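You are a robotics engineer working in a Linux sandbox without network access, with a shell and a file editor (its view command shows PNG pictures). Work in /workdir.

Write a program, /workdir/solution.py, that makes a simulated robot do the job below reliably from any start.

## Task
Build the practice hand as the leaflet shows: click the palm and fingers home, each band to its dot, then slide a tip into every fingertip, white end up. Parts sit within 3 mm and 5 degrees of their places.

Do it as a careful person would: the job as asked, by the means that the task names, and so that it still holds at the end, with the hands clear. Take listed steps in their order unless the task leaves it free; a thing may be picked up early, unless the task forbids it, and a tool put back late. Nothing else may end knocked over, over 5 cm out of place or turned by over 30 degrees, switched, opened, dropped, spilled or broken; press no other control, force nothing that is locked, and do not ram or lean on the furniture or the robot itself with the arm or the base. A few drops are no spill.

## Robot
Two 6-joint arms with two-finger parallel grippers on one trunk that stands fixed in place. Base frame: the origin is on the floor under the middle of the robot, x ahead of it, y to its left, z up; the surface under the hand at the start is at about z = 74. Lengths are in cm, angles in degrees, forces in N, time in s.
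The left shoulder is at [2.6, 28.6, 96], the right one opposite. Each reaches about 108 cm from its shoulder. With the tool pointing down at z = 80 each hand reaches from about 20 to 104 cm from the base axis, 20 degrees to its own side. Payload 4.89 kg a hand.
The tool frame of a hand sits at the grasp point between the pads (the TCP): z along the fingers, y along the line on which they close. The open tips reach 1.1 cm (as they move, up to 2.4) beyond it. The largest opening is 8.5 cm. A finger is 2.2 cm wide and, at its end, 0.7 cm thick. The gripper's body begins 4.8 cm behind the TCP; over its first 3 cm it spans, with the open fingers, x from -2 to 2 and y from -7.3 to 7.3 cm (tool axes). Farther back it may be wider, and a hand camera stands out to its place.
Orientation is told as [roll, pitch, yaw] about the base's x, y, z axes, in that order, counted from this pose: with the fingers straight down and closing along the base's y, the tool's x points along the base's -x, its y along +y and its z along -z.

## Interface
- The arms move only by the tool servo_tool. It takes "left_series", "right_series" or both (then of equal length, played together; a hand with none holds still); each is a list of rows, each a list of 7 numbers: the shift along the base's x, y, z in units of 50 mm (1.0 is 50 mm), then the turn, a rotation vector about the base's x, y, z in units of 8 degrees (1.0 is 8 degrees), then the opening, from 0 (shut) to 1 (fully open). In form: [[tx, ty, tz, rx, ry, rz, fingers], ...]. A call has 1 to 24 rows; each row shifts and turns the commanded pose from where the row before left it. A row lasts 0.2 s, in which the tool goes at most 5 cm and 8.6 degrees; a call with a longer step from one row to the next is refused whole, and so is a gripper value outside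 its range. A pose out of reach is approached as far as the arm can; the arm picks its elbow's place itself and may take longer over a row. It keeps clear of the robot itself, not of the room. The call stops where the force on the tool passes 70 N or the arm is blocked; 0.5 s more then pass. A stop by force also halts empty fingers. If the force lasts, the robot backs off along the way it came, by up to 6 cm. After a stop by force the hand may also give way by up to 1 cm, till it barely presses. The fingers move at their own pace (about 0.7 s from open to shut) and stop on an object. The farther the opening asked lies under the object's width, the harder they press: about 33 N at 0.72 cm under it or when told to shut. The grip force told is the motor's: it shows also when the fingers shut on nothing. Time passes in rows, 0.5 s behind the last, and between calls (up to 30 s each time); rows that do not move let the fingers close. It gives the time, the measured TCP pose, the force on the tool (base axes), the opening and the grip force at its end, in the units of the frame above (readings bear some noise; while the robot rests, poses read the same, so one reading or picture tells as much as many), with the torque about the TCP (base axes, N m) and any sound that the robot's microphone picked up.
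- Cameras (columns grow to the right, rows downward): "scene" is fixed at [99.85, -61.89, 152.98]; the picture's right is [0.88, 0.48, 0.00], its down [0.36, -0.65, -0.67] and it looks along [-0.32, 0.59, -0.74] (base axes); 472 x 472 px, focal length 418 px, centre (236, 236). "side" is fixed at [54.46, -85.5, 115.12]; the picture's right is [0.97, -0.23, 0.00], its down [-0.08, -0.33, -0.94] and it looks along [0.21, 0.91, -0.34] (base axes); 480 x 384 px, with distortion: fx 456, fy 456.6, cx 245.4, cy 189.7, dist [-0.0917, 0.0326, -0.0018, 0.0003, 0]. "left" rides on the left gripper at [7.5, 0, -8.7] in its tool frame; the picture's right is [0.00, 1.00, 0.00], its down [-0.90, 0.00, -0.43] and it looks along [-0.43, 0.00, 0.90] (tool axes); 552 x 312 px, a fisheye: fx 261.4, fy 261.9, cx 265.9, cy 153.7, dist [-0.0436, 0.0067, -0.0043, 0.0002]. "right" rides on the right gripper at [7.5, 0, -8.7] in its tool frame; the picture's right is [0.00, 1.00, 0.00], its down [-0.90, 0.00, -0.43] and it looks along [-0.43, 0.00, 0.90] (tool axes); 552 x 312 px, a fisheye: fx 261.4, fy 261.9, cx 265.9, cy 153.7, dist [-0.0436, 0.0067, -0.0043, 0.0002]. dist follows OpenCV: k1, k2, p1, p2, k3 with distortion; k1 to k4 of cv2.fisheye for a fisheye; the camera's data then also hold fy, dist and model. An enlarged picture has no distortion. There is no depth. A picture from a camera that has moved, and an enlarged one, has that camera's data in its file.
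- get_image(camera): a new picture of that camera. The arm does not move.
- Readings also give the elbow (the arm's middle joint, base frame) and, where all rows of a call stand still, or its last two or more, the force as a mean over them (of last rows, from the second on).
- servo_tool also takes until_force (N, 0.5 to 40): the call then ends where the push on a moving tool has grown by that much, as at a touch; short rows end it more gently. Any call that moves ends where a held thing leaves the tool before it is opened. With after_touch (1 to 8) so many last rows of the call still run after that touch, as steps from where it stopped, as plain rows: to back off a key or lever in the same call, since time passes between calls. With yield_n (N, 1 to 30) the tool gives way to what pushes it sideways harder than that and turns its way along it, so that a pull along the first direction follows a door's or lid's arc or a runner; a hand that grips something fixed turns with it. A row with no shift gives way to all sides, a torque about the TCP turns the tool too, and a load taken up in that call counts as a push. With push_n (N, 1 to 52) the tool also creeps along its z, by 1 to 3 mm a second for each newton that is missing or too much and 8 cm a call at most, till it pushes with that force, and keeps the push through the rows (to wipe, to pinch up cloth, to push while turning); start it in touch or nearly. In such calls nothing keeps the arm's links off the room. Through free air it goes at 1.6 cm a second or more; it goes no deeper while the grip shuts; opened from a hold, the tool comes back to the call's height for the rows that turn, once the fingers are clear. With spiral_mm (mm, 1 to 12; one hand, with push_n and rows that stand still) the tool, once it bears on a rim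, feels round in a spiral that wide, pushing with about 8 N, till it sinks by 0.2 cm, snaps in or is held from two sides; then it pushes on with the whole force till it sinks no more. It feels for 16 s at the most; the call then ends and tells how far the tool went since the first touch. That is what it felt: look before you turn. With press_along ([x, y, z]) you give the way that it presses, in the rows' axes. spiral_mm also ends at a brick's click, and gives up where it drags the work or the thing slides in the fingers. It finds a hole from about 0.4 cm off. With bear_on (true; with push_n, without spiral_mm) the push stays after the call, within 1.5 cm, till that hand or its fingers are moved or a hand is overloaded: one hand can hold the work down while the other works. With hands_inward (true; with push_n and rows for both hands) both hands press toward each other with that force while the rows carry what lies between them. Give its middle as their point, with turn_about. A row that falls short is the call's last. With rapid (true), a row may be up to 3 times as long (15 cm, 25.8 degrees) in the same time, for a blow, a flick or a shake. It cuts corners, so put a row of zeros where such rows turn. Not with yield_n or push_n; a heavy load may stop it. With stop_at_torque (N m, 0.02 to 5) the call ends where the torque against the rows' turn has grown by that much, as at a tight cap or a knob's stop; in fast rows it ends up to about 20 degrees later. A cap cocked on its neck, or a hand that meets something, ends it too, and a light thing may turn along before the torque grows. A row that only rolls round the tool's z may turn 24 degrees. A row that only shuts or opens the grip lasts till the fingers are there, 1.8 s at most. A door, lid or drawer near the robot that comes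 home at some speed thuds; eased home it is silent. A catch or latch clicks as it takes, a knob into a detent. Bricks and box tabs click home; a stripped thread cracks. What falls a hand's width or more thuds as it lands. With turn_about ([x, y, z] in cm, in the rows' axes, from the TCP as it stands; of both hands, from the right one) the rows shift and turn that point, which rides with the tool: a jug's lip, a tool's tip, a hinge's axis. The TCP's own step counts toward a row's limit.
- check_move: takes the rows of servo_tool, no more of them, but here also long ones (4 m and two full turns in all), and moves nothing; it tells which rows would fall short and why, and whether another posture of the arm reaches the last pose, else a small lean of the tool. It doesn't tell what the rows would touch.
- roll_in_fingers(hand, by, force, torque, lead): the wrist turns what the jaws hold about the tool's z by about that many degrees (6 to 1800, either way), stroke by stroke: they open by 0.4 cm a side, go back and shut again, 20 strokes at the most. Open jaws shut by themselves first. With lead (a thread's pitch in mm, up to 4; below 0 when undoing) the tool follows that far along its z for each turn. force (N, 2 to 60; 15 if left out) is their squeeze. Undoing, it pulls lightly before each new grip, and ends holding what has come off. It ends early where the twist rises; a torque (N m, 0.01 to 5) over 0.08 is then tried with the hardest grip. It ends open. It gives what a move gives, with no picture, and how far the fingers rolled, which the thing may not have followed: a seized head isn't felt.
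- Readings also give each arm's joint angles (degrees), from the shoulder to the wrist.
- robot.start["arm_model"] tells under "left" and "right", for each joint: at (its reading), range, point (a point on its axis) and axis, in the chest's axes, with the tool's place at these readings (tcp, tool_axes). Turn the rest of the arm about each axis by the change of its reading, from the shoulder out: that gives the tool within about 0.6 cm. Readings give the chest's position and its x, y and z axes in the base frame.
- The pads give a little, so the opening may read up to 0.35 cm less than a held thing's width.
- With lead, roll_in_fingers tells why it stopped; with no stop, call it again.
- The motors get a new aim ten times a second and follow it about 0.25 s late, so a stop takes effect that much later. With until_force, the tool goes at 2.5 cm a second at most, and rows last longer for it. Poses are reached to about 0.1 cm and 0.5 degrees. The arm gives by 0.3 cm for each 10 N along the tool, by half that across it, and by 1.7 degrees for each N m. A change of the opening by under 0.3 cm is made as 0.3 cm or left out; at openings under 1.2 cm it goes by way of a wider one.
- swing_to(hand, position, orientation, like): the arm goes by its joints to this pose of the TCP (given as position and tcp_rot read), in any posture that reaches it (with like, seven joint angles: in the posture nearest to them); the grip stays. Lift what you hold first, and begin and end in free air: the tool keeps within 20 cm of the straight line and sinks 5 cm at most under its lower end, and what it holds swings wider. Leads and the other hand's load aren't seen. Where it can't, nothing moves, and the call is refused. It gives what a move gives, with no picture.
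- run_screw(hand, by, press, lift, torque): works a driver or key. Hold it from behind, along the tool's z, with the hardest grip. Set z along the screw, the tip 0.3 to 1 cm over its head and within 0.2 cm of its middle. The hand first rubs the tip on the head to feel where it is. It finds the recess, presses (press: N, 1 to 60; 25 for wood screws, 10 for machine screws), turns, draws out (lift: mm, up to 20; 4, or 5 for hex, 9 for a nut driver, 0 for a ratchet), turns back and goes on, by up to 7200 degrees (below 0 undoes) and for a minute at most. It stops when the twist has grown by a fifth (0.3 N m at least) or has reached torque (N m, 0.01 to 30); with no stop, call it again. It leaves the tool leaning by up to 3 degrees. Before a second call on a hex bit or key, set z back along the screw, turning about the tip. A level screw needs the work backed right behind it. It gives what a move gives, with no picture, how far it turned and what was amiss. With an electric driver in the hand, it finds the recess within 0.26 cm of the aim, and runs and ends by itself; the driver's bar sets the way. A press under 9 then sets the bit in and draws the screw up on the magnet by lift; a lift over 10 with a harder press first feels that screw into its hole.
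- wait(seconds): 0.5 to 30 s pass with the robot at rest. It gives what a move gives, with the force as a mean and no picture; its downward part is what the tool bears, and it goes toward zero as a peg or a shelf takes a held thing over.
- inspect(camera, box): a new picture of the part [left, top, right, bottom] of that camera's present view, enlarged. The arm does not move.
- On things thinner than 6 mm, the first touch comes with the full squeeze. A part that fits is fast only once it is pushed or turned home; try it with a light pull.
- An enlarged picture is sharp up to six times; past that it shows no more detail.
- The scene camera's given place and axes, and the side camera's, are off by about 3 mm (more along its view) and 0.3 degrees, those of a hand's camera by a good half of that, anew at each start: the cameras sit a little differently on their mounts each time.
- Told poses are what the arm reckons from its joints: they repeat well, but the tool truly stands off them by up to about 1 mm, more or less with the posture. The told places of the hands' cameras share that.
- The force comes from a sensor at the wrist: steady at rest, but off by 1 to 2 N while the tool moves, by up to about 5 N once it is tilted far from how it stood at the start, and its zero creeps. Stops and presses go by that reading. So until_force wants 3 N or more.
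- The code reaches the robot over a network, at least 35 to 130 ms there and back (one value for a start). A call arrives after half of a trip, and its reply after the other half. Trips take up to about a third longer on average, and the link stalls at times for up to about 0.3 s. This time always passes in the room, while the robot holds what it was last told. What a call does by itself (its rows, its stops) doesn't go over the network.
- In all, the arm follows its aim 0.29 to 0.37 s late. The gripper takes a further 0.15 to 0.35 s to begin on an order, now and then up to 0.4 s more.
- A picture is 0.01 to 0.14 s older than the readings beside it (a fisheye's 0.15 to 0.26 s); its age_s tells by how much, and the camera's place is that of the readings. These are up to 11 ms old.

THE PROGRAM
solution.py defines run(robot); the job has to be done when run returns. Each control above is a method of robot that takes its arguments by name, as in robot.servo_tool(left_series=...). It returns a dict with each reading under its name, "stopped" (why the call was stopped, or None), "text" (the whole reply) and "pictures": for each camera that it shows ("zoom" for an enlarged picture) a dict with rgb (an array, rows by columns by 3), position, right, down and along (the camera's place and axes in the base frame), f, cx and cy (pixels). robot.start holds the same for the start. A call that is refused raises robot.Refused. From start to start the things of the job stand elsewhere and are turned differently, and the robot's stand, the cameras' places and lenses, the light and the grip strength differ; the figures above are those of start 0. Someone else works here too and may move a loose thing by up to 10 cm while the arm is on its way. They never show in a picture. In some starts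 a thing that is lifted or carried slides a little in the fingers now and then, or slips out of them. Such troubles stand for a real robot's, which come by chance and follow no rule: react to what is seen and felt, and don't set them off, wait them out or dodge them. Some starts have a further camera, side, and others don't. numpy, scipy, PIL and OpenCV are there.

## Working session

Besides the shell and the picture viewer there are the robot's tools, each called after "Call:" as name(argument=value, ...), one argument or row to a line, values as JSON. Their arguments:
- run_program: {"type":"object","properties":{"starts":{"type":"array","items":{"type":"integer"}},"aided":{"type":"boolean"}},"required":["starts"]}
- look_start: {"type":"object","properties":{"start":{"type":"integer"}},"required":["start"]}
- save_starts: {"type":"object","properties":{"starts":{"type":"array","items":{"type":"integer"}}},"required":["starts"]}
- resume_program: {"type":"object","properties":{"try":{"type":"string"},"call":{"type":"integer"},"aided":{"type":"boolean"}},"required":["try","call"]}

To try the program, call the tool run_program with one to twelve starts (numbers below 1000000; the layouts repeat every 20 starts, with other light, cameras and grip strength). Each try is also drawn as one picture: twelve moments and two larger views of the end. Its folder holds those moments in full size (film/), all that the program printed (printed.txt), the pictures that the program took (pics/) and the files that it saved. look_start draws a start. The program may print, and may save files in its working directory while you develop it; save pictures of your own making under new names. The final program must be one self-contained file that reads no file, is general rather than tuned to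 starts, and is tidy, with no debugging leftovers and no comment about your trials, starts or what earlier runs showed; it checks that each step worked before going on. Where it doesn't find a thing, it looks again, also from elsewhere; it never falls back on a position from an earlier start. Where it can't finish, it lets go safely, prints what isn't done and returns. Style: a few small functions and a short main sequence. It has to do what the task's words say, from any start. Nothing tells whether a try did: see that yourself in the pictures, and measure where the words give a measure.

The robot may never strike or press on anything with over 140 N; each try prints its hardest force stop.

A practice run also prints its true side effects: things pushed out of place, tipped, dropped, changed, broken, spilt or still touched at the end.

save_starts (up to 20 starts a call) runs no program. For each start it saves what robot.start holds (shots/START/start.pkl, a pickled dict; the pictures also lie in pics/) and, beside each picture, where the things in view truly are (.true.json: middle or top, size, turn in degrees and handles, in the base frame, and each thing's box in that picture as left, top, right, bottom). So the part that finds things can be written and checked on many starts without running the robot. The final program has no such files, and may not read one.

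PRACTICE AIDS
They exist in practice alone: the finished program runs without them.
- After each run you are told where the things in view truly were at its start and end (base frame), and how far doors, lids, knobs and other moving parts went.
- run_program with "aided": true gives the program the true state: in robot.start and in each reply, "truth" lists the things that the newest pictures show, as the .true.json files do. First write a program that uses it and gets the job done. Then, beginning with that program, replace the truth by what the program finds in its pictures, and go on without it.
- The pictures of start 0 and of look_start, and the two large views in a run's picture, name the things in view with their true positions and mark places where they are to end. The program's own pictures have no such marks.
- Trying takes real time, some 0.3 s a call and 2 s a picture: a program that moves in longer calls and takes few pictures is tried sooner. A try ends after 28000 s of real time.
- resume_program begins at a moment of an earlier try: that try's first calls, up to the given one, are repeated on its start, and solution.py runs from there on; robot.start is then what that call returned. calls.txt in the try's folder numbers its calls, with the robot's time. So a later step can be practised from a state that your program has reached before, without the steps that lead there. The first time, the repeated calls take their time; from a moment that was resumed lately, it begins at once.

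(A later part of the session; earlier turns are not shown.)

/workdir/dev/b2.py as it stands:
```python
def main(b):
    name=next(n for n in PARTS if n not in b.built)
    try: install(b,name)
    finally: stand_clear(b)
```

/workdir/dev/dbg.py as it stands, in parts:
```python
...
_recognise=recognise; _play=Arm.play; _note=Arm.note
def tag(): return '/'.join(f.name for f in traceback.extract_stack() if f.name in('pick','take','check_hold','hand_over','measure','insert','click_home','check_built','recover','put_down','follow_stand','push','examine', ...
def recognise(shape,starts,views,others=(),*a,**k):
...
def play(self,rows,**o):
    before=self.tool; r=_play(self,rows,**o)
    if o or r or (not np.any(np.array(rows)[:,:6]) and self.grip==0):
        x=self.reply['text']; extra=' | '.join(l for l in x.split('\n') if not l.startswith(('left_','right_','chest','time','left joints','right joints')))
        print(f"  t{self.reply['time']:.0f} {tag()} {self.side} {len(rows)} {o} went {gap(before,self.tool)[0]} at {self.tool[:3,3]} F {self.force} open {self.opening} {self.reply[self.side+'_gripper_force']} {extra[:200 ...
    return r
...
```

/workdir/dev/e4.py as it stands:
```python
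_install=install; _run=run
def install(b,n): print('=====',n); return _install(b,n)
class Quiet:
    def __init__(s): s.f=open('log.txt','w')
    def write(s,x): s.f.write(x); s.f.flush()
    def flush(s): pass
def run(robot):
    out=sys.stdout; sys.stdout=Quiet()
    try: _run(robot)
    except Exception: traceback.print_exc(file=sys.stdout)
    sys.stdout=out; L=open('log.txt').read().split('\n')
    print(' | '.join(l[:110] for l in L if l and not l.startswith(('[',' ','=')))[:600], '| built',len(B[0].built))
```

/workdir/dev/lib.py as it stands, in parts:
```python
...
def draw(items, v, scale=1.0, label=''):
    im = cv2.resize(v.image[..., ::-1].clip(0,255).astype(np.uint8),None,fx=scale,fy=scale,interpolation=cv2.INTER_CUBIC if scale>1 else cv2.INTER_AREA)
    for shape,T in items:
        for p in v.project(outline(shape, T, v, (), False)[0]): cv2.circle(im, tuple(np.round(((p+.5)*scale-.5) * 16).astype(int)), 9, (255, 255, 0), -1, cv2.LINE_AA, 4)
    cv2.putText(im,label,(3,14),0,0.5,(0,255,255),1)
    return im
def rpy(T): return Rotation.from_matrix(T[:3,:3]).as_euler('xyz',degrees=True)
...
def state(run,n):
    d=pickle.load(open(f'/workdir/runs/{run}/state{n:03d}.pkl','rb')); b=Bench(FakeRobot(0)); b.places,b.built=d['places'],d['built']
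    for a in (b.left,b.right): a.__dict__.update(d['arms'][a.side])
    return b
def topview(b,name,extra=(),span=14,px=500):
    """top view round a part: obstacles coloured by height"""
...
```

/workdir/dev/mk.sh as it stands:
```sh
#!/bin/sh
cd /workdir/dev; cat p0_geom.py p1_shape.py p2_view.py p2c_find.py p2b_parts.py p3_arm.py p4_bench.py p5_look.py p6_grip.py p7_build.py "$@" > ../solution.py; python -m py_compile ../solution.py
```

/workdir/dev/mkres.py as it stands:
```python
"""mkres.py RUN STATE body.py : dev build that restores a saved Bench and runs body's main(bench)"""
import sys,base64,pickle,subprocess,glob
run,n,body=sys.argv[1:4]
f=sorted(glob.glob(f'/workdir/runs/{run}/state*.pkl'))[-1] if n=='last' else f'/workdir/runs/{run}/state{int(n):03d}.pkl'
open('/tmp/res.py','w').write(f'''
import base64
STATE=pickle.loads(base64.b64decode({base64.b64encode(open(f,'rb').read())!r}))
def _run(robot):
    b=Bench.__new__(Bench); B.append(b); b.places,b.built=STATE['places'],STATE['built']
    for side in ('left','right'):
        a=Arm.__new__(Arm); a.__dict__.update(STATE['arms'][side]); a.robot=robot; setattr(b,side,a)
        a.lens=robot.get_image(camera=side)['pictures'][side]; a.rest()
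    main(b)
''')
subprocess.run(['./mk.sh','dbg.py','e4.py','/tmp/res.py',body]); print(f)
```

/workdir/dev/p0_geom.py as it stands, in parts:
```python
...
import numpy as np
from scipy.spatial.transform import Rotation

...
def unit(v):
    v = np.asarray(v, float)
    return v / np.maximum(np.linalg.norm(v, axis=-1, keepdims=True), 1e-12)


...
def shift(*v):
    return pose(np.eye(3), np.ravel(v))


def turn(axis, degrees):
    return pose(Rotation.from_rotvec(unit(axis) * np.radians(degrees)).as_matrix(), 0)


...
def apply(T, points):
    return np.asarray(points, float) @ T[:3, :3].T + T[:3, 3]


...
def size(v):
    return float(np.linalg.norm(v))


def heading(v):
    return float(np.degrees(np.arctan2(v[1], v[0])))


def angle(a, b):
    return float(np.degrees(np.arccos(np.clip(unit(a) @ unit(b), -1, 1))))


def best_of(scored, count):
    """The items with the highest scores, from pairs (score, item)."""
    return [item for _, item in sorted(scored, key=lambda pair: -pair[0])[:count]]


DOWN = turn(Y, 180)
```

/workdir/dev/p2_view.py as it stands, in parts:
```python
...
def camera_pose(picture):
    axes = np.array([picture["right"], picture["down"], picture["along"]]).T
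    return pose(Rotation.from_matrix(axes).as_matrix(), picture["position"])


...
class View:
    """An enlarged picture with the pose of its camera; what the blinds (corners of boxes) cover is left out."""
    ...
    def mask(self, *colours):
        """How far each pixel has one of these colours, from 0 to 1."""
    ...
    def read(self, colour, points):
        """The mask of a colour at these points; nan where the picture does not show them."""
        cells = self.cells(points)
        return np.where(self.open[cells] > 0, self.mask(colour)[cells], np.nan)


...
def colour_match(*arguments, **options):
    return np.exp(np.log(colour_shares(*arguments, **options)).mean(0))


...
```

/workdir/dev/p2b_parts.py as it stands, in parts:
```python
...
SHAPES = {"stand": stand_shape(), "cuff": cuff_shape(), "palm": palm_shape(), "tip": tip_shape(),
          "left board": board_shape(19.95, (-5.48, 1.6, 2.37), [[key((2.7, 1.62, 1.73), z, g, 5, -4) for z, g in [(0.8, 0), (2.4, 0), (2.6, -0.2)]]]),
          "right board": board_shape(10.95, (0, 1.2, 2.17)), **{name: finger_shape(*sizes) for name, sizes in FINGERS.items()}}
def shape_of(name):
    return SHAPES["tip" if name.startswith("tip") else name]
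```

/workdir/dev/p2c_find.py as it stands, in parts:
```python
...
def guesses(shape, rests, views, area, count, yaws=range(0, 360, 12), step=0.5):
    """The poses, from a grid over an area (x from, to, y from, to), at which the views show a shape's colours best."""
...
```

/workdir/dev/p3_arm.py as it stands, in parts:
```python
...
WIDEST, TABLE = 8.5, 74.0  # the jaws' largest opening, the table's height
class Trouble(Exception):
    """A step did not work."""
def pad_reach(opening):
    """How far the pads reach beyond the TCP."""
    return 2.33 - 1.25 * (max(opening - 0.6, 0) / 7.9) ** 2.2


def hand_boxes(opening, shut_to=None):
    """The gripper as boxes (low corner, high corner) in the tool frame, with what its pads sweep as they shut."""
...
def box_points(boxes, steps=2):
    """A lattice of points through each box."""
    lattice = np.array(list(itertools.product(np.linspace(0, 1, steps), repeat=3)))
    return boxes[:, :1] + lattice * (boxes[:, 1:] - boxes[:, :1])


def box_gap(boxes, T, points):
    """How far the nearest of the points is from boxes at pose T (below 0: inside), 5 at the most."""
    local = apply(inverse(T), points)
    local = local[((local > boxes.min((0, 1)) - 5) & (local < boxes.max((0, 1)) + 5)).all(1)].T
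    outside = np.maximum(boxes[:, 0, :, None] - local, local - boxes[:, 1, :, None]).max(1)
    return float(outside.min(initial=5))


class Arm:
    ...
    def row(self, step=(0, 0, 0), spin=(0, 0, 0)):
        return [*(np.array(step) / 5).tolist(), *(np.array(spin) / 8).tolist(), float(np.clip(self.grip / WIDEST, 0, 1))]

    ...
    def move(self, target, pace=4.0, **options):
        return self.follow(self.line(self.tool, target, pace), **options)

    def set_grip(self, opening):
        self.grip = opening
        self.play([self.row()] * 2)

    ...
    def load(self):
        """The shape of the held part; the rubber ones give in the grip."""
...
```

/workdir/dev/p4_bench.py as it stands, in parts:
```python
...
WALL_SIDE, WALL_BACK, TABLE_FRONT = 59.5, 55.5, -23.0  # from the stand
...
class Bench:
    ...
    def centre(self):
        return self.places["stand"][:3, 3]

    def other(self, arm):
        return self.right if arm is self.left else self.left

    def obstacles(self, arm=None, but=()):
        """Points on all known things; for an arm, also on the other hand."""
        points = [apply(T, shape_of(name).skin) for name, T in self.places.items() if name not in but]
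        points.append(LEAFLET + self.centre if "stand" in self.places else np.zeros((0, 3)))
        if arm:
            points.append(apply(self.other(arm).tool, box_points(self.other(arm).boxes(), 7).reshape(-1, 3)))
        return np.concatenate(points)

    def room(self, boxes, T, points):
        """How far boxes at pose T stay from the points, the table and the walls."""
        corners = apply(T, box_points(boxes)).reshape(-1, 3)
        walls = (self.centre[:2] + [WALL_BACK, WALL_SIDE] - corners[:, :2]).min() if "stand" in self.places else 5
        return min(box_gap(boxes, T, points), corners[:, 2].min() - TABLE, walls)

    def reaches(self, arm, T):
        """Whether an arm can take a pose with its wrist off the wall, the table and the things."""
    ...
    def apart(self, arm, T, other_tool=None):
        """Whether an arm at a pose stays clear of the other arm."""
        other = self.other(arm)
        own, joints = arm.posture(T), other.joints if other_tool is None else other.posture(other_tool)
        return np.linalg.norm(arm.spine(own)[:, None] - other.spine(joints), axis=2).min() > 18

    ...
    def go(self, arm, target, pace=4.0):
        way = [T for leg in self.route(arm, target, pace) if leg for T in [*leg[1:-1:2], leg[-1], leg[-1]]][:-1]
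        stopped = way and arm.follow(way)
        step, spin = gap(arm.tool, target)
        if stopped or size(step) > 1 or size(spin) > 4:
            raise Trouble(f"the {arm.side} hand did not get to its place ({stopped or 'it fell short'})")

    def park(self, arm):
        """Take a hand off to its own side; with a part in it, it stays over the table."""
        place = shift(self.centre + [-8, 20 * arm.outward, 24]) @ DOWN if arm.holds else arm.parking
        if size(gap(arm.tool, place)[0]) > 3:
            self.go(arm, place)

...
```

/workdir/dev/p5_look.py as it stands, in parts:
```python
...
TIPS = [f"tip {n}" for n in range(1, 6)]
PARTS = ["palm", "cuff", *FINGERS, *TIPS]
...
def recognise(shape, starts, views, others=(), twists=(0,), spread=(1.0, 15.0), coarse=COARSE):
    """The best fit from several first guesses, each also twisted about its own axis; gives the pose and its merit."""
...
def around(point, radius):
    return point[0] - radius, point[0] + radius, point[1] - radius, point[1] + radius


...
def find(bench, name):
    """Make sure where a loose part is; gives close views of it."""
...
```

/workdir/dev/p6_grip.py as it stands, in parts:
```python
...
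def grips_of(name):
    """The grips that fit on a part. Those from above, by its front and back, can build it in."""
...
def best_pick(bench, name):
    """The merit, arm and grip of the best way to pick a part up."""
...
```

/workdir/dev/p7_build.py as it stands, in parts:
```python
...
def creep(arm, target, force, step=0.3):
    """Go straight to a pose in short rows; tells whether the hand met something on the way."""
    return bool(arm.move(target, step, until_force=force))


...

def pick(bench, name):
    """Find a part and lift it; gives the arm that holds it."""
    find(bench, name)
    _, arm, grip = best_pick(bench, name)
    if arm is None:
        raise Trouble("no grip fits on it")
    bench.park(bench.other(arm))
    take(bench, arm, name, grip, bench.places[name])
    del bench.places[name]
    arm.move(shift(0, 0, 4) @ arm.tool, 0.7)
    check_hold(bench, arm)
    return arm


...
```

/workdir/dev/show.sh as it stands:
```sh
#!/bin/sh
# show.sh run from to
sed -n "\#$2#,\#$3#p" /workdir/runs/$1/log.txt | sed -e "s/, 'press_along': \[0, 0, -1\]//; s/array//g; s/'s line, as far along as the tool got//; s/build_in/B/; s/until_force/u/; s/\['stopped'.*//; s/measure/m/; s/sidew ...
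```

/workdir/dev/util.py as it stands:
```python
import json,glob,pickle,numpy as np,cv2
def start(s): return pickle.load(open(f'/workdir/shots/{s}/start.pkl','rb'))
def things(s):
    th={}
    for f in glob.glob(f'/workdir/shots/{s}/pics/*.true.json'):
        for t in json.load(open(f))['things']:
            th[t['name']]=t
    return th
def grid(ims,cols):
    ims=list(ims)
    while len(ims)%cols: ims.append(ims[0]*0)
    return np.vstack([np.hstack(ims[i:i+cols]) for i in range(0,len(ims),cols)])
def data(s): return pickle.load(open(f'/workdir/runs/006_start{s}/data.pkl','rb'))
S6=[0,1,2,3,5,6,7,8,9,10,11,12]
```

```bash
cd /workdir/dev; python - <<'E'
def sub(f,a,b):
    s=open(f).read(); assert s.count(a)==1,(f,a,s.count(a)); open(f,'w').write(s.replace(a,b))
sub('p0_geom.py',"from scipy.spatial.transform","from scipy.spatial import KDTree\nfrom scipy.spatial.transform")
open('p6_grip.py','a').write('''

def ways_out(bench, skin, points):
    """Level steps that would bring a part (points on it) into the open and nearer to the middle, the best first."""
    walls, scored = KDTree(points[points[:, 2] > skin[:, 2].min() + 0.4]), []
    for bearing in range(0, 360, 15):
        way = turn(Z, bearing)[:3, 0]
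        crowding = [np.exp(-walls.query(skin[::3] + length * way)[0] / 1.5).mean() for length in range(7)]
        for length in (2, 4, 6):
            x, y, _ = skin.mean(0) + length * way - bench.centre
            if x > TABLE_FRONT + 4:
                scored.append((-crowding[length] - 2 * max(crowding[:length + 1]) - 0.005 * (length + np.hypot(x + 12, y)), length * way))
    return best_of(scored, 50)


def shoves(bench, name):
    """Ways (arm, pose of the shut hand, step) to shove a part into the open, the best first.
    The hand drags a tip by its top and pushes other parts from behind."""
    skin, points, boxes = apply(bench.places[name], shape_of(name).skin), bench.obstacles(but=[name]), hand_boxes(0)
    middle, points = skin.mean(0), points[np.linalg.norm(points - skin[0], axis=1) < 35]
    for step in ways_out(bench, skin, points):
        for lean, aside, yaw in itertools.product((0, 30), (0, 0.25, -0.25), range(0, 360, 30)):
            T = turn(Z, heading(step) + yaw) @ turn(Y, lean) @ DOWN @ shift(1.1 * (lean > 0), 0, -pad_reach(0))
            if name in TIPS:
                T = shift(apply(bench.places[name], [0, 0, 2 + 4 * aside]) + 0.1 * Z) @ T
            else:
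                T = shift(middle + aside * shape_of(name).radius * np.cross(Z, unit(step)) - 0.5 * (middle[2] - skin[:, 2].min()) * Z) @ T
                while box_gap(boxes, T, skin) < 0.3:
                    T = shift(-0.4 * unit(step)) @ T
            stops = [shift(0, 0, 3) @ T, T, shift(step / 2) @ T, shift(step) @ T]
            if all(bench.room(boxes, stop, points) > 0.05 + 0.1 * (name not in TIPS) for stop in stops):
                yield from ((arm, T, step) for arm in (bench.left, bench.right)[::1 if middle[1] > bench.centre[1] - 8 else -1]
                            if all(bench.reaches(arm, stop) for stop in stops) and bench.apart(arm, T, bench.other(arm).parking))
''')
sub('p7_build.py','''def pick(bench, name):
    """Find a part and lift it; gives the arm that holds it."""
    find(bench, name)
    _, arm, grip = best_pick(bench, name)
    if arm is None:
        raise Trouble("no grip fits on it")
''','''def shove(bench, name):
    """Move a part that no grip fits on away from what is round it."""
    arm, T, step = next(shoves(bench, name), [None] * 3)
    if arm is None:
        raise Trouble("no grip fits on it, and there is no room to shove it")
    bench.park(bench.other(arm))
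    arm.set_grip(0)
    bench.go(arm, shift(0, 0, 3) @ T)
    touched = creep(arm, shift(0, 0, -0.4 * (name in TIPS)) @ T, 3, 0.15)
    if name in TIPS:
        arm.play([arm.row()] * 3 + [arm.row(step / 20)] * 20, push_n=3, press_along=[0, 0, -1])
    elif not touched:
        creep(arm, shift(step) @ T, 6)
    bench.places[name] = shift(step * 0.7) @ bench.places[name]
    arm.move(shift(3 * Z - 0.3 * unit(step)) @ arm.tool, 1.0)


def pick(bench, name):
    """Find a part and lift it; gives the arm that holds it."""
    for _ in range(3):
        find(bench, name)
        _, arm, grip = best_pick(bench, name)
        if arm:
            break
        shove(bench, name)
    else:
        raise Trouble("no grip fits on it")
''')
E
cat > t_l.py <<'E'
from lib import *
ims=[]
print(apply(turn(Y,30)@DOWN,[[1.1,0,0],[-1.1,0,0]]))
for run,n,name in (('019_start52',19,'palm'),('019_start49',197,'tip 5')):
    b=state(run,n); t=time.time(); arm,T,step=next(shoves(b,name)); print(arm.side,T[:3,3],rpy(T),step,time.time()-t)
    pts=apply(T,box_points(hand_boxes(0)[[0,1,4,5]],6).reshape(-1,3))
    ims.append(topview(b,name,[(pts,(255,0,0)),(pts+step,(0,160,0))],span=14 if name=='palm' else 8))
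cv2.imwrite('../v/a.jpg',np.hstack(ims))
E
python t_l.py
```

```text
[[-0.953  0.     0.55 ]
 [ 0.953  0.    -0.55 ]]
left [58.199 41.314 78.017] [-180.    0. -180.] [ 3.    -5.196  0.   ] 0.3459916114807129
right [ 65.854 -19.717  77.318] [180.   0. -30.] [-5.196  3.     0.   ] 0.034152984619140625
```

View /workdir/v/a.jpg

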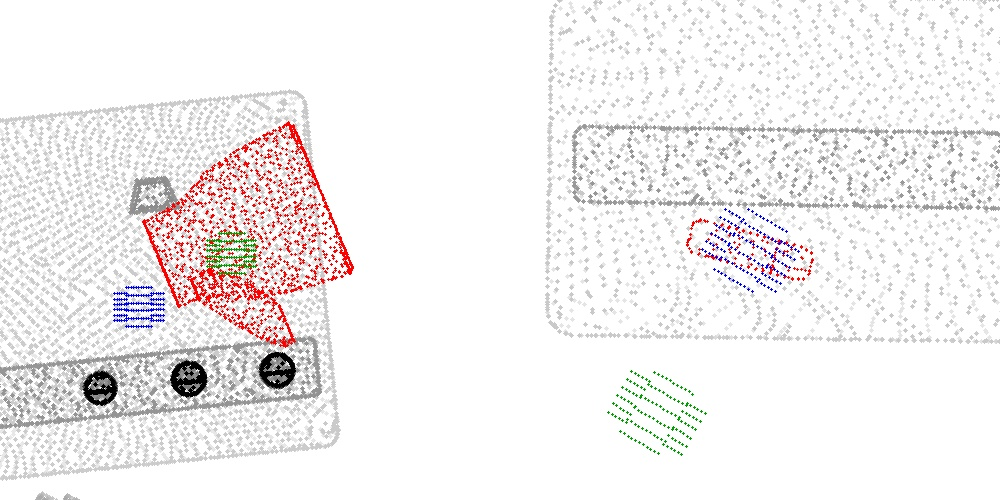

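```bash
cd /workdir/dev; python - <<'E'
def sub(f,a,b):
    s=open(f).read(); assert s.count(a)==1,(f,a,s.count(a)); open(f,'w').write(s.replace(a,b))
sub('p6_grip.py',"[np.exp(-walls.query(skin[::3] + length * way)[0] / 1.5).mean() for length in range(7)]","[np.mean(np.maximum(1 - walls.query(skin[::3] + length * way)[0] / 3.5, 0) ** 2) for length in range(7)]")
sub('p6_grip.py',"- 0.005 * (length + np.hypot(x + 12, y))","- 0.003 * (2 * length + np.hypot(x + 12, y))")
sub('dbg.py',"'sideways','settle')","'sideways','settle','shove')")
E
cat > drop.py <<'E'

# deliberate drops: each part is let go with some chance after a random carried distance
_rng=np.random.default_rng(); PLAN={n:(_rng.uniform(5,55) if _rng.random()<PDROP(n) else 1e9) for n in PARTS}
_play2=Arm.play
def play2(self,rows,**o):
    if self.holds and not o and not B[0].other(self).holds and PLAN[self.holds]<1e8:
        d=np.cumsum([5*size(r[:3]) for r in rows])
        if d[-1]>PLAN[self.holds] and self.grip==0:
            k=int(np.searchsorted(d,PLAN[self.holds])); PLAN[self.holds]=1e9; op=min(1,(self.width+2)/8.5)
            rest=(rows[k:]+[self.row()]*4)[:4]
            _play2(self,rows[:k]+[r[:6]+[op] for r in rest]); print(f'DROP {self.holds} {self.tool[:3,3].round(0)}'); _play2(self,[self.row()]*2); return 'dropped'
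        PLAN[self.holds]-=d[-1]
    return _play2(self,rows,**o)
Arm.play=play2
_go=Bench.go
def run(robot):
    out=sys.stdout; sys.stdout=Quiet()
    try: _run(robot)
    except Exception: traceback.print_exc(file=sys.stdout)
    sys.stdout=out; L=open('log.txt').read().split('\n')
    L=[l[:60] for l in L if l and not l.startswith(('[',' ','=')) and '(dropped)' not in l]
    print(' | '.join(k+(f' x{len(g)}' if len(g:=list(g))>1 else '') for k,g in itertools.groupby(L))[:900], '| built',len(B[0].built))
E
sed -i 's/k+(f. x{len(g)}. if len(g:=list(g))>1 else ..) for k,g in itertools.groupby(L)/k+"+"*(len(list(g))-1) for k,g in itertools.groupby(L)/' drop.py; tail -1 drop.py
echo "PDROP=lambda n:0.8" > pd.py; ./mk.sh dbg.py e4.py pd.py drop.py
```

```text
    print(' | '.join(k+"+"*(len(list(g))-1) for k,g in itertools.groupby(L))[:900], '| built',len(B[0].built))
```

Call:
run_program(
  starts=[44,47,53,56],
)

```text
start 44: the program ran to its end; ended at 2247 s after 1101 calls; force stops 0; side effects: none; picture: runs/023_start44/film.png
truly, at the start (base frame, cm): hand stand middle [68.3, 4.0, 77.1], turned -90.0 degrees; gold wrist cuff middle [75.7, 47.0, 75.1], turned 161.0 degrees; long french tip middle [63.8, -14.7, 77.0], turned -72.0 degrees; long french tip middle [65.4, -19.5, 77.0], turned -72.0 degrees; long french tip middle [67.1, -24.2, 77.0], turned -72.0 degrees; long french tip middle [68.6, -29.0, 77.0], turned -72.0 degrees; long french tip middle [70.0, -33.8, 77.0], turned -72.0 degrees; practice palm middle [69.1, 30.7, 79.7], turned -14.0 degrees; practice thumb middle [50.7, 29.4, 75.3], turned -134.0 degrees; index finger middle [56.9, 22.6, 79.4], turned -95.0 degrees; middle finger middle [57.3, 27.6, 79.8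], turned -95.0 degrees; ring finger middle [58.6, 42.5, 79.5], turned -95.0 degrees; little finger middle [57.7, 32.6, 78.7], turned -95.0 degrees; right practice hand parts board middle [67.0, -24.2, 75.1], turned -72.0 degrees; left practice hand parts board middle [63.2, 32.1, 75.3], turned -95.0 degrees
truly, at the end (base frame, cm): hand stand middle [68.3, 4.0, 77.1], turned -90.0 degrees; gold wrist cuff middle [68.3, 4.0, 76.7], turned -90.0 degrees; long french tip middle [64.4, -2.2, 74.1], turned -115.0 degrees; long french tip middle [68.0, 9.8, 88.5], turned -90.0 degrees; long french tip middle [68.0, 0.7, 93.3], turned -90.0 degrees; long french tip middle [68.6, -20.9, 74.9], turned -23.0 degrees; long french tip middle [66.5, -7.2, 74.5], turned 136.0 degrees; practice palm middle [68.3, 5.3, 82.7], turned -90.0 degrees; practice thumb middle [68.3, 9.8, 85.2], turned -90.0 degrees; index finger middle [68.3, 7.3, 90.6], turned -90.0 degrees; middle finger middle [68.3, 5.1, 91.0], turned -90.0 degrees; ring finger middle [68.3, 2.9, 90.7], turned -90.0 degrees; little finger middle [68.3, 0.7, 89.9], turned -90.0 degrees; left practice hand parts board middle [63.2, 32.1, 75.3], turned -95.0 degrees; right practice hand parts board middle [65.4, -21.5, 75.1], turned -65.0 degrees
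DROP cuff [65. 13. 90.] | cuff: it is no longer where it was | DROP palm [62.  4. 94.] | DROP middle [62.  5. 98.] | DROP ring [60. 27. 95.] | DROP little [61. 10. 98.] | DROP tip 2 [64. -3. 99.] | DROP tip 3 [ 65. -12.  94.] | DROP tip 1 [ 62.   7. 100.] | tip 1: the jaws missed it+ | tip 1: no grip fits on it, and there is no room to shove it+++++ | the tip 1 could not be put in; not done: tip 1, tip 4, tip 5 | built 9

start 47: the program ran to its end; ended at 1444 s after 880 calls; force stops 0; side effects: hand palm on the floor; picture: runs/023_start47/film.png
truly, at the start (base frame, cm): hand stand middle [73.3, 9.0, 77.1], turned -90.0 degrees; gold wrist cuff middle [77.7, 43.9, 75.9], turned 99.0 degrees; long french tip middle [64.0, -13.8, 77.0], turned -91.0 degrees; long french tip middle [64.1, -18.8, 77.0], turned -91.0 degrees; long french tip middle [64.0, -23.8, 77.0], turned -91.0 degrees; long french tip middle [63.8, -28.8, 77.0], turned -91.0 degrees; practice palm middle [79.6, 28.9, 76.4], turned -20.0 degrees; practice thumb middle [65.2, 54.6, 75.0], turned -38.0 degrees; index finger middle [63.7, 28.8, 79.4], turned -91.0 degrees; middle finger middle [63.9, 33.8, 79.8], turned -91.0 degrees; ring finger middle [64.2, 48.8, 79.5], turned -91.0 degrees; little finger middle [64.0, 38.8, 78.7], turned -91.0 degrees; right practice hand parts board middle [64.0, -18.8, 75.1], turned -91.0 degrees; left practice hand parts board middle [69.5, 38.7, 75.3], turned -91.0 degrees
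truly, at the end (base frame, cm): hand stand middle [73.3, 9.0, 77.1], turned -90.0 degrees; gold wrist cuff middle [73.3, 9.0, 76.7], turned -90.0 degrees; long french tip middle [64.1, -8.8, 77.0], turned -91.0 degrees; long french tip middle [64.0, -13.8, 77.0], turned -91.0 degrees; long french tip middle [64.1, -18.8, 77.0], turned -91.0 degrees; long french tip middle [64.0, -23.8, 77.0], turned -91.0 degrees; long french tip middle [63.8, -28.8, 77.0], turned -91.0 degrees; practice palm middle [35.0, 23.5, 1.7], turned -42.0 degrees; practice thumb middle [65.2, 54.6, 75.0], turned -38.0 degrees; index finger middle [63.7, 28.8, 79.4], turned -91.0 degrees; middle finger middle [63.9, 33.8, 79.8], turned -91.0 degrees; ring finger middle [64.2, 48.8, 79.5], turned -91.0 degrees; little finger middle [64.0, 38.8, 78.7], turned -91.0 degrees; left practice hand parts board middle [69.5, 38.7, 75.3], turned -91.0 degrees; right practice hand parts board middle [64.0, -18.8, 75.1], turned -91.0 degrees
DROP cuff [77. 43. 88.] | cuff: the jaws missed it | DROP palm [59.  8. 94.] | palm: it is not to be seen+++++++ | the palm could not be put in; not done: palm, thumb, index,  | built 1

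start 53: the program ran to its end; ended at 629 s after 204 calls; force stops 0; side effects: none; picture: runs/023_start53/film.png
truly, at the start (base frame, cm): hand stand middle [73.3, -1.0, 77.1], turned -90.0 degrees; gold wrist cuff middle [72.3, 44.0, 75.1], turned 2.0 degrees; long french tip middle [74.9, -21.0, 77.0], turned -102.0 degrees; long french tip middle [73.9, -25.9, 77.0], turned -102.0 degrees; long french tip middle [73.1, -30.8, 77.0], turned -102.0 degrees; long french tip middle [72.1, -35.7, 77.0], turned -102.0 degrees; long french tip middle [70.9, -40.6, 77.0], turned -102.0 degrees; practice palm middle [77.6, 25.4, 79.7], turned -26.0 degrees; practice thumb middle [60.1, 26.1, 75.8], turned -82.0 degrees; index finger middle [63.8, 18.2, 79.4], turned -90.0 degrees; middle finger middle [63.8, 23.2, 79.8], turned -90.0 degrees; ring finger middle [63.8, 38.2, 79.5], turned -90.0 degrees; little finger middle [63.8, 28.2, 78.7], turned -90.0 degrees; left practice hand parts board middle [69.3, 28.2, 75.3], turned -90.0 degrees; right practice hand parts board middle [73.0, -30.8, 75.1], turned -102.0 degrees
truly, at the end (base frame, cm): hand stand middle [73.3, -1.0, 77.1], turned -90.0 degrees; gold wrist cuff middle [72.3, 44.0, 75.1], turned 2.0 degrees; long french tip middle [74.9, -21.0, 77.0], turned -102.0 degrees; long french tip middle [73.9, -25.9, 77.0], turned -102.0 degrees; long french tip middle [73.1, -30.8, 77.0], turned -102.0 degrees; long french tip middle [72.1, -35.7, 77.0], turned -102.0 degrees; long french tip middle [70.9, -40.6, 77.0], turned -102.0 degrees; practice palm middle [77.6, 25.4, 79.7], turned -26.0 degrees; practice thumb middle [60.1, 26.1, 75.8], turned -82.0 degrees; index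 finger middle [63.8, 18.2, 79.4], turned -90.0 degrees; middle finger middle [63.8, 23.2, 79.8], turned -90.0 degrees; ring finger middle [63.8, 38.2, 79.5], turned -90.0 degrees; little finger middle [63.8, 28.2, 78.7], turned -90.0 degrees; left practice hand parts board middle [69.3, 28.2, 75.3], turned -90.0 degrees; right practice hand parts board middle [73.0, -30.8, 75.1], turned -102.0 degrees
cuff: no grip fits on it, and there is no room to shove it++++++++ | the cuff could not be put in; not done: palm, cuff, thumb, i | built 0

start 56: the program ran to its end; ended at 1748 s after 946 calls; force stops 0; side effects: none; picture: runs/023_start56/film.png
truly, at the start (base frame, cm): hand stand middle [68.3, 4.0, 77.1], turned -90.0 degrees; gold wrist cuff middle [74.1, 32.1, 75.9], turned -16.0 degrees; long french tip middle [60.7, -15.7, 77.0], turned -63.0 degrees; long french tip middle [62.9, -20.2, 77.0], turned -63.0 degrees; long french tip middle [65.3, -24.6, 77.0], turned -63.0 degrees; long french tip middle [67.5, -29.1, 77.0], turned -63.0 degrees; long french tip middle [69.7, -33.6, 77.0], turned -63.0 degrees; practice palm middle [74.3, 23.7, 76.5], turned 17.0 degrees; practice thumb middle [51.8, 36.1, 75.0], turned -137.0 degrees; index finger middle [60.2, 23.8, 79.4], turned -87.0 degrees; middle finger middle [60.0, 28.8, 79.8], turned -87.0 degrees; ring finger middle [59.1, 43.7, 79.5], turned -87.0 degrees; little finger middle [59.7, 33.7, 78.7], turned -87.0 degrees; right practice hand parts board middle [65.2, -24.6, 75.1], turned -63.0 degrees; left practice hand parts board middle [65.2, 34.1, 75.3], turned -87.0 degrees; practice hand leaflet middle [100.8, -4.3, 87.3], turned -86.0 degrees
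truly, at the end (base frame, cm): hand stand middle [68.3, 4.0, 77.1], turned -90.0 degrees; gold wrist cuff middle [68.3, 4.0, 76.7], turned -90.0 degrees; long french tip middle [60.6, -15.7, 77.0], turned -64.0 degrees; long french tip middle [68.0, 9.8, 88.5], turned -90.0 degrees; long french tip middle [65.0, -24.7, 77.0], turned -64.0 degrees; long french tip middle [66.8, -10.3, 74.1], turned -119.0 degrees; long french tip middle [78.1, -38.7, 74.1], turned -96.0 degrees; practice palm middle [68.3, 5.3, 82.7], turned -90.0 degrees; practice thumb middle [68.3, 9.8, 85.2], turned -90.0 degrees; index finger middle [68.3, 7.3, 90.6], turned -91.0 degrees; middle finger middle [68.3, 5.1, 91.0], turned -89.0 degrees; ring finger middle [68.3, 2.9, 90.7], turned -90.0 degrees; little finger middle [68.3, 0.7, 89.9], turned -90.0 degrees; left practice hand parts board middle [65.2, 34.1, 75.3], turned -87.0 degrees; right practice hand parts board middle [65.0, -24.7, 75.1], turned -64.0 degrees
DROP palm [54.  5. 89.] | DROP thumb [54. 20. 86.] | DROP middle [62.  5. 98.] | DROP ring [61. 24. 95.] | DROP tip 2 [ 69. -29.  99.] | DROP tip 5 [62. -1. 98.] | tip 5: the jaws missed it | tip 5: something is in the way of the jaws | tip 5: the jaws missed it+++++ | the tip 5 could not be put in; not done: tip 1, tip 3, tip 4 | built 8
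```

```bash
cd /workdir/dev; ./show.sh 023_start56 "DROP tip 5" xxxx | grep -v "examine merit 0.[0-4]" | head -40; echo; ./show.sh 023_start44 "DROP tip 1" "no grip" | grep -v "examine merit 0.[0-4]"| head -30; echo;  ./show.sh 023_start53 "=====" "no grip" | head
```

```text
DROP tip 5 [62. -1. 98.]
  t1291 insert right 2 {} went [-0.02 -0.06  0.01] at [62.29 -1.42 97.98] F [0.2 1.8 1.1] open 0.0 28.6 
tip 5: the right hand did not get to its place (dropped)
[162] recover/follow_stand merit 0.66 moved [ 0.07 -0.04 -0.  ] [-0.   -0.    0.09] []
[163] pick/examine merit 0.84 moved [ 0.06 -0.04 -0.06] [ 1.27 -0.97  0.53] []
[164] pick/take/sw merit 0.86 moved [-0.02  0.02 -0.03] []
  t1351 pick/take/creep right 12 {'u': 5} went [ 0.09  0.25 -3.04] at [ 75.9  -38.26  76.51] F [0.6 0.5 1.6] open 2.27 0.0 stopped in row 12 (right hand): FORCE
  t1352 pick/take right 2 {} went [ 0.   -0.02  0.08] at [ 75.9  -38.28  76.59] F [-0.1  0.9  3.9] open 0.0 27.8 
tip 5: the jaws missed it
[165] recover/follow_stand merit 0.64 moved [ 0.05 -0.01 -0.  ] [ 0.   -0.    0.02] []
[166] pick/examine merit 0.87 moved [ 0.01 -0.19 -0.05] [ 5.04 -0.56  0.24] []
  t1390 pick/shove right 2 {} went [0. 0. 0.] at [ 77.88 -38.63  91.3 ] F [0.1 1.4 1.2] open 0.0 28.2 
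  t1397 pick/shove/creep right 23 {'u': 3} went [-0.02  0.   -2.87] at [ 74.91 -38.18  76.61] F [0.6 1.8 2.4] open 0.0 25.1 stopped in row 21 (right hand): FORC
  t1402 pick/shove right 23 {'push_n': 3} went [ 1.93 -0.04  0.  ] at [ 76.84 -38.22  76.61] F [0.9 2.  1.3] open 0.0 25.2 
[167] pick/examine merit 0.87 moved [ 0.2  -0.05 -0.  ] [ 0.43 -0.09  0.1 ] []
  t1423 pick/shove right 2 {} went [0. 0. 0.] at [ 79.19 -38.97  91.31] F [0.6 1.3 0.6] open 0.0 27.7 
  t1430 pick/shove/creep right 23 {'u': 3} went [ 0.04 -0.05 -2.86] at [ 76.58 -38.27  76.61] F [-0.2  1.1  1.6] open 0.0 25.1 stopped in row 22 (right hand): F
  t1435 pick/shove right 23 {'push_n': 3} went [ 1.93  0.65 -0.02] at [ 78.51 -37.62  76.59] F [-1.2  0.5  4.3] open 0.0 24.8 
[168] pick/examine merit 0.87 moved [0.19 0.12 0.07] [-3.9   0.52  0.06] []
[169] pick/take/sw merit 0.86 moved [-0.02  0.01  0.  ] []
  t1462 pick/take/creep right 12 {'u': 5} went [-0.04  0.36 -3.04] at [ 78.95 -38.05  76.56] F [1.1 1.1 1.4] open 2.27 0.1 stopped in row 12 (right hand): FORCE
tip 5: something is in the way of the jaws
[170] recover/follow_stand merit 0.63 moved [0.05 0.01 0.01] [ 0.    0.   -0.12] []
[171] pick/examine merit 0.84 moved [ 0.01 -0.01 -0.02] [-1.36 -0.01  0.08] []
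[172] pick/take/sw merit 0.87 moved [-0.04  0.02 -0.05] []
  t1506 pick/take/creep right 12 {'u': 5} went [ 0.04  0.19 -3.05] at [ 79.03 -38.07  76.5 ] F [1.2 2.  1.7] open 2.27 0.1 stopped in row 12 (right hand): FORCE
  t1508 pick/take right 2 {} went [-0.02 -0.03  0.08] at [ 79.01 -38.1   76.58] F [0.5 2.2 3.2] open 0.0 24.7 
tip 5: the jaws missed it
[173] recover/follow_stand merit 0.63 moved [ 0.05 -0.   -0.  ] [-0.   -0.    0.13] []
[175] pick/examine merit 0.89 moved [ 0.16 -0.13 -0.4 ] [0.14 0.12 3.47] []
[176] pick/take/sw merit 0.87 moved [-0.   -0.03 -0.05] []
  t1552 pick/take/creep right 12 {'u': 5} went [ 0.01  0.02 -3.16] at [ 79.25 -37.03  76.42] F [1.2 1.8 1.2] open 2.27 0.2 stopped in row 12 (right hand): FORCE
  t1554 pick/take right 2 {} went [-0.01 -0.01  0.16] at [ 79.24 -37.04  76.58] F [1.  1.6 5. ] open 0.0 25.6 
tip 5: the jaws missed it
[177] recover/follow_stand merit 0.64 moved [ 0.06 -0.01 -0.  ] [-0.  -0.   0.1] []
[179] pick/examine merit 0.89 moved [-1.11  0.19 -0.41] [  -0.16    0.38 -177.16] []
[180] pick/take/sw merit 0.86 moved [-0.   -0.01 -0.04] []
  t1598 pick/take/creep right 12 {'u': 5} went [ 0.01  0.   -3.16] at [ 79.13 -37.89  76.41] F [0.7 1.1 0.6] open 2.27 0.0 stopped in row 12 (right hand): FORCE
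  t1600 pick/take right 2 {} went [ 0.   -0.02  0.16] at [ 79.13 -37.91  76.57] F [-0.1  1.   4.1] open 0.0 24.7 
tip 5: the jaws missed it

DROP tip 1 [ 62.   7. 100.]
  t1566 insert right 2 {} went [0.01 0.   0.  ] at [ 62.     7.36 100.2 ] F [-0.2 -1.2 -0.1] open 0.0 25.5 
tip 1: the right hand did not get to its place (dropped)
[183] recover/follow_stand merit 0.69 moved [ 0.02 -0.03  0.  ] [-0.   -0.   -0.06] []
[184] pick/examine merit 0.86 moved [-0.01 -0.01  0.04] [-0.2  -0.85  0.37] []
[185] pick/take/sw merit 0.85 moved [-0.02 -0.02  0.03] []
  t1628 pick/take/creep right 12 {'u': 5} went [-0.7  -0.22 -3.07] at [ 69.4  -11.78  77.1 ] F [ 0.9 -0.6  3.7] open 2.32 0.7 
  t1630 pick/take right 2 {} went [0.07 0.04 0.08] at [ 69.47 -11.74  77.18] F [ 0.5 -0.9  6.8] open 0.0 22.2 
tip 1: the jaws missed it
[186] recover/follow_stand merit 0.70 moved [ 0.01 -0.02 -0.  ] [-0.   -0.   -0.08] []
[187] pick/examine merit 0.87 moved [ 0.09 -0.02  0.  ] [-0.08 -0.75 -2.19] []
[188] pick/take/sw merit 0.86 moved [ 0. -0. -0.] []
  t1677 pick/take/creep right 12 {'u': 5} went [-0.63 -0.16 -3.24] at [ 69.48 -11.69  77.04] F [ 0.6 -0.9  0.5] open 2.27 0.0 stopped in row 12 (right hand): FO
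  t1679 pick/take right 2 {} went [ 0.01 -0.02  0.17] at [ 69.49 -11.71  77.21] F [ 0.7 -0.9  3. ] open 0.0 22.0 
tip 1: the jaws missed it
[189] recover/follow_stand merit 0.69 moved [ 0.02 -0.    0.  ] [-0. -0. -0.] []
[191] pick/examine merit 0.81 moved [-0.06 -0.07  0.15] [-5.26 11.84  3.14] []
  t1719 pick/shove right 2 {} went [0. 0. 0.] at [ 72.48 -12.39  91.95] F [ 0.1 -1.1 -0.3] open 0.0 25.8 
  t1730 pick/shove/creep right 23 {'u': 3} went [ 0.02  0.01 -2.99] at [ 69.11 -10.79  77.33] F [-0.4 -0.4  1.4] open 0.0 25.9 stopped in row 23 (right hand): F
  t1735 pick/shove right 23 {'push_n': 3} went [-4.24  4.16 -0.69] at [64.87 -6.63 76.64] F [-0.2 -2.5  2.7] open 0.0 25.7 
[193] pick/examine merit 0.85 moved [ 0.23 -0.06  0.15] [-5.04 11.38  8.14] []
  t1764 pick/shove right 2 {} went [0. 0. 0.] at [68.72 -9.14 91.88] F [ 0.6 -1.2 -0.7] open 0.0 25.0 
  t1778 pick/shove/creep right 23 {'u': 3} went [ 0.21  0.   -2.97] at [68.62 -9.66 77.13] F [ 0.2 -0.6  0.8] open 0.0 25.9 stopped in row 23 (right hand): FORC
  t1784 pick/shove right 23 {'push_n': 3} went [-2.79  2.74  0.05] at [65.83 -6.92 77.18] F [ 1.3 -2.1  2.9] open 0.0 25.6 
[195] pick/examine merit 0.54 moved [-0.1   0.02  0.14] [-5.52 11.49 -1.06] []
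[196] pick/examine merit 0.57 moved [ 0.04 -0.01 -0.04] [1.66 0.18 0.07] []
[197] pick/examine merit 0.57 moved [ 0.04 -0.01  0.07] [-5.41 11.33 -0.94] []
tip 1: no grip fits on it, and there is no room to shove it

===== cuff
[1] pick/examine merit 0.91 moved [-0.    0.05  0.  ] [ 0.26  0.04 -0.02] []
cuff: no grip fits on it, and there is no room to shove it
```

```bash
cd /workdir/dev; ls ../runs/023_start53/state* | head -1; cat > t_l.py <<'E'
from lib import *
b=state('023_start53',1); name='cuff'; T=b.places[name]; print(T.round(2), list(b.places)); pts=b.obstacles(but=[name])
rooms=[min(b.room(hand_boxes(g.opening,g.width),T@g.tool@shift(0,0,-k),pts) for k in (0,2.5)) if angle((T@g.tool)[:3,2],-Z)<50 else -1 for g in grips_of(name)]
print(np.sort(rooms)[::-1][:10]); cv2.imwrite('../v/a.jpg',topview(b,name))
for n,P in b.places.items(): print(n,P[:3,3],rpy(P))
E
python t_l.py
```

```text
../runs/023_start53/state001.pkl
[[-0.04 -1.   -0.   72.36]
 [ 1.   -0.04  0.   44.03]
 [-0.   -0.    1.   74.03]
 [ 0.    0.    0.    1.  ]] ['stand', 'left board', 'palm', 'cuff', 'thumb', 'index', 'ring', 'little', 'right board', 'tip 1', 'tip 2', 'tip 3', 'tip 4', 'tip 5']
[0.218 0.218 0.218 0.218 0.218 0.218 0.218 0.218 0.218 0.218]
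stand [73.383 -0.976 74.019] [-0.085 -0.122  0.109]
left board [69.394 33.246 73.985] [ 0.06  -0.208  0.132]
palm [78.763 24.837 74.895] [-0.057  0.214 63.791]
cuff [72.356 44.028 74.029] [-0.183  0.035 92.301]
thumb [59.876 28.276 75.85 ] [ -91.036    0.102 -171.409]
index [63.753 23.25  76.624] [ 0.276  1.496 -0.281]
ring [63.906 38.198 76.425] [-0.185 -0.419  0.17 ]
little [63.904 28.203 76.435] [-0.152 -0.206 -0.019]
right board [ 73.111 -30.835  73.953] [  0.112  -0.111 -11.597]
tip 1 [ 73.03  -30.844  75.02 ] [ -0.377   3.813 -11.057]
tip 2 [ 70.96  -40.596  74.998] [  0.176   1.004 -12.034]
tip 3 [ 74.017 -25.952  75.016] [ -0.613  -0.047 -10.73 ]
tip 4 [ 72.069 -35.737  75.012] [ -0.147   3.008 -11.508]
tip 5 [ 74.987 -21.084  75.027] [ -1.311   0.53  -10.436]
```

View /workdir/v/a.jpg

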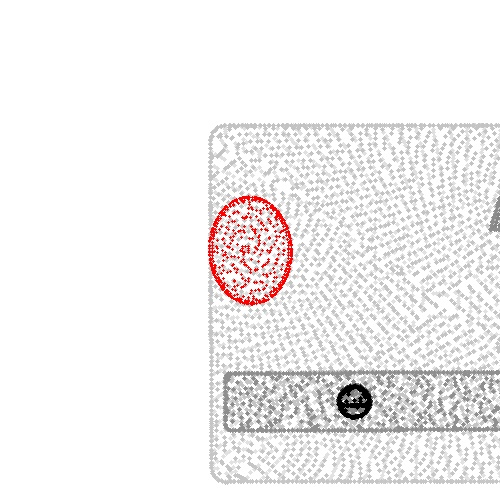

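```bash
cd /workdir/dev; ls ../runs/023_start53/pics | head -40 | tr '\n' ' '; cat ../runs/023_start53/pics/$(ls ../runs/023_start53/pics | grep zoom.json | head -1) | head -c 500; cat >> lib.py <<'E'
def picviews(run,idx,arm):
    import glob,json
    fs=sorted(glob.glob(f'/workdir/runs/{run}/pics/*_zoom.png'),key=lambda f:int(f.split('/')[-1].split('_')[0])); out=[]
    for i in idx:
        p=json.load(open(fs[i][:-3]+'json')); p['rgb']=cv2.imread(fs[i])[...,::-1]; out.append(View(p,shift(arm.bias)@camera_pose(p)@arm.lens_error,arm.cast))
    return out
E
cat > t_l.py <<'E'
from lib import *
b=state('023_start53',1); V=picviews('023_start53',[9,10,11],b.left); shape=SHAPES['left board']; spot=b.centre+[-3,30,1]
starts=guesses(shape,[shift(0,0,TABLE)],V,around(spot,16),4,yaws=range(-48,49,6),step=1)
for T in starts:
    T2,m=recognise(shape,[T],V,spread=(3,3,.1,.2,.2,10),coarse=(4,3,2,1.5,1,.6)); print(T[:3,3],rpy(T)[2],T2[:3,3],rpy(T2)[2],m,colour_match(shape,T2,V))
cv2.imwrite('../v/a.jpg',np.vstack([np.hstack([cv2.resize(draw([(shape,b.places['left board'])],v),(420,380)) for v in V]),np.hstack([cv2.resize((v.mask('wood')[...,None].repeat(3,2)*255).astype(np.uint8),(420,380)) for v in V])]))
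E
python t_l.py
```

```text
000_left.json 000_left.png 000_right.json 000_right.png 000_scene.json 000_scene.png 000_side.json 000_side.png 005_zoom.json 005_zoom.png 008_zoom.json 008_zoom.png 012_zoom.json 012_zoom.png 017_zoom.json 017_zoom.png 021_zoom.json 021_zoom.png 026_zoom.json 026_zoom.png 030_zoom.json 030_zoom.png 035_zoom.json 035_zoom.png 039_zoom.json 039_zoom.png 045_zoom.json 045_zoom.png 049_zoom.json 049_zoom.png 053_zoom.json 053_zoom.png 054_zoom.json 054_zoom.png 055_zoom.json 055_zoom.png 060_zoom.json 060_zoom.png 064_zoom.json 064_zoom.png {"position": [56.87, 5.02, 118.58], "right": [-0.001, 1.0, -0.0015], "down": [0.9015, 0.0015, 0.4326], "along": [0.4326, -0.001, -0.9015], "f": 332.4, "cx": 276.8, "cy": 331.8, "age_s": 0.212}[70.383 32.024 74.   ] -6.000000000000001 [69.394 33.246 73.985] 0.13201130656573243 0.5003997344395222 [0.686]
[70.383 29.024 74.   ] 29.999999999999996 [70.419 28.876 73.939] 17.523122810919375 0.27109177799709605 [0.687]
[68.383 33.024 74.   ] -48.00000000000001 [68.719 33.069 73.919] -50.007816552208034 0.20006980857075382 [0.609]
```

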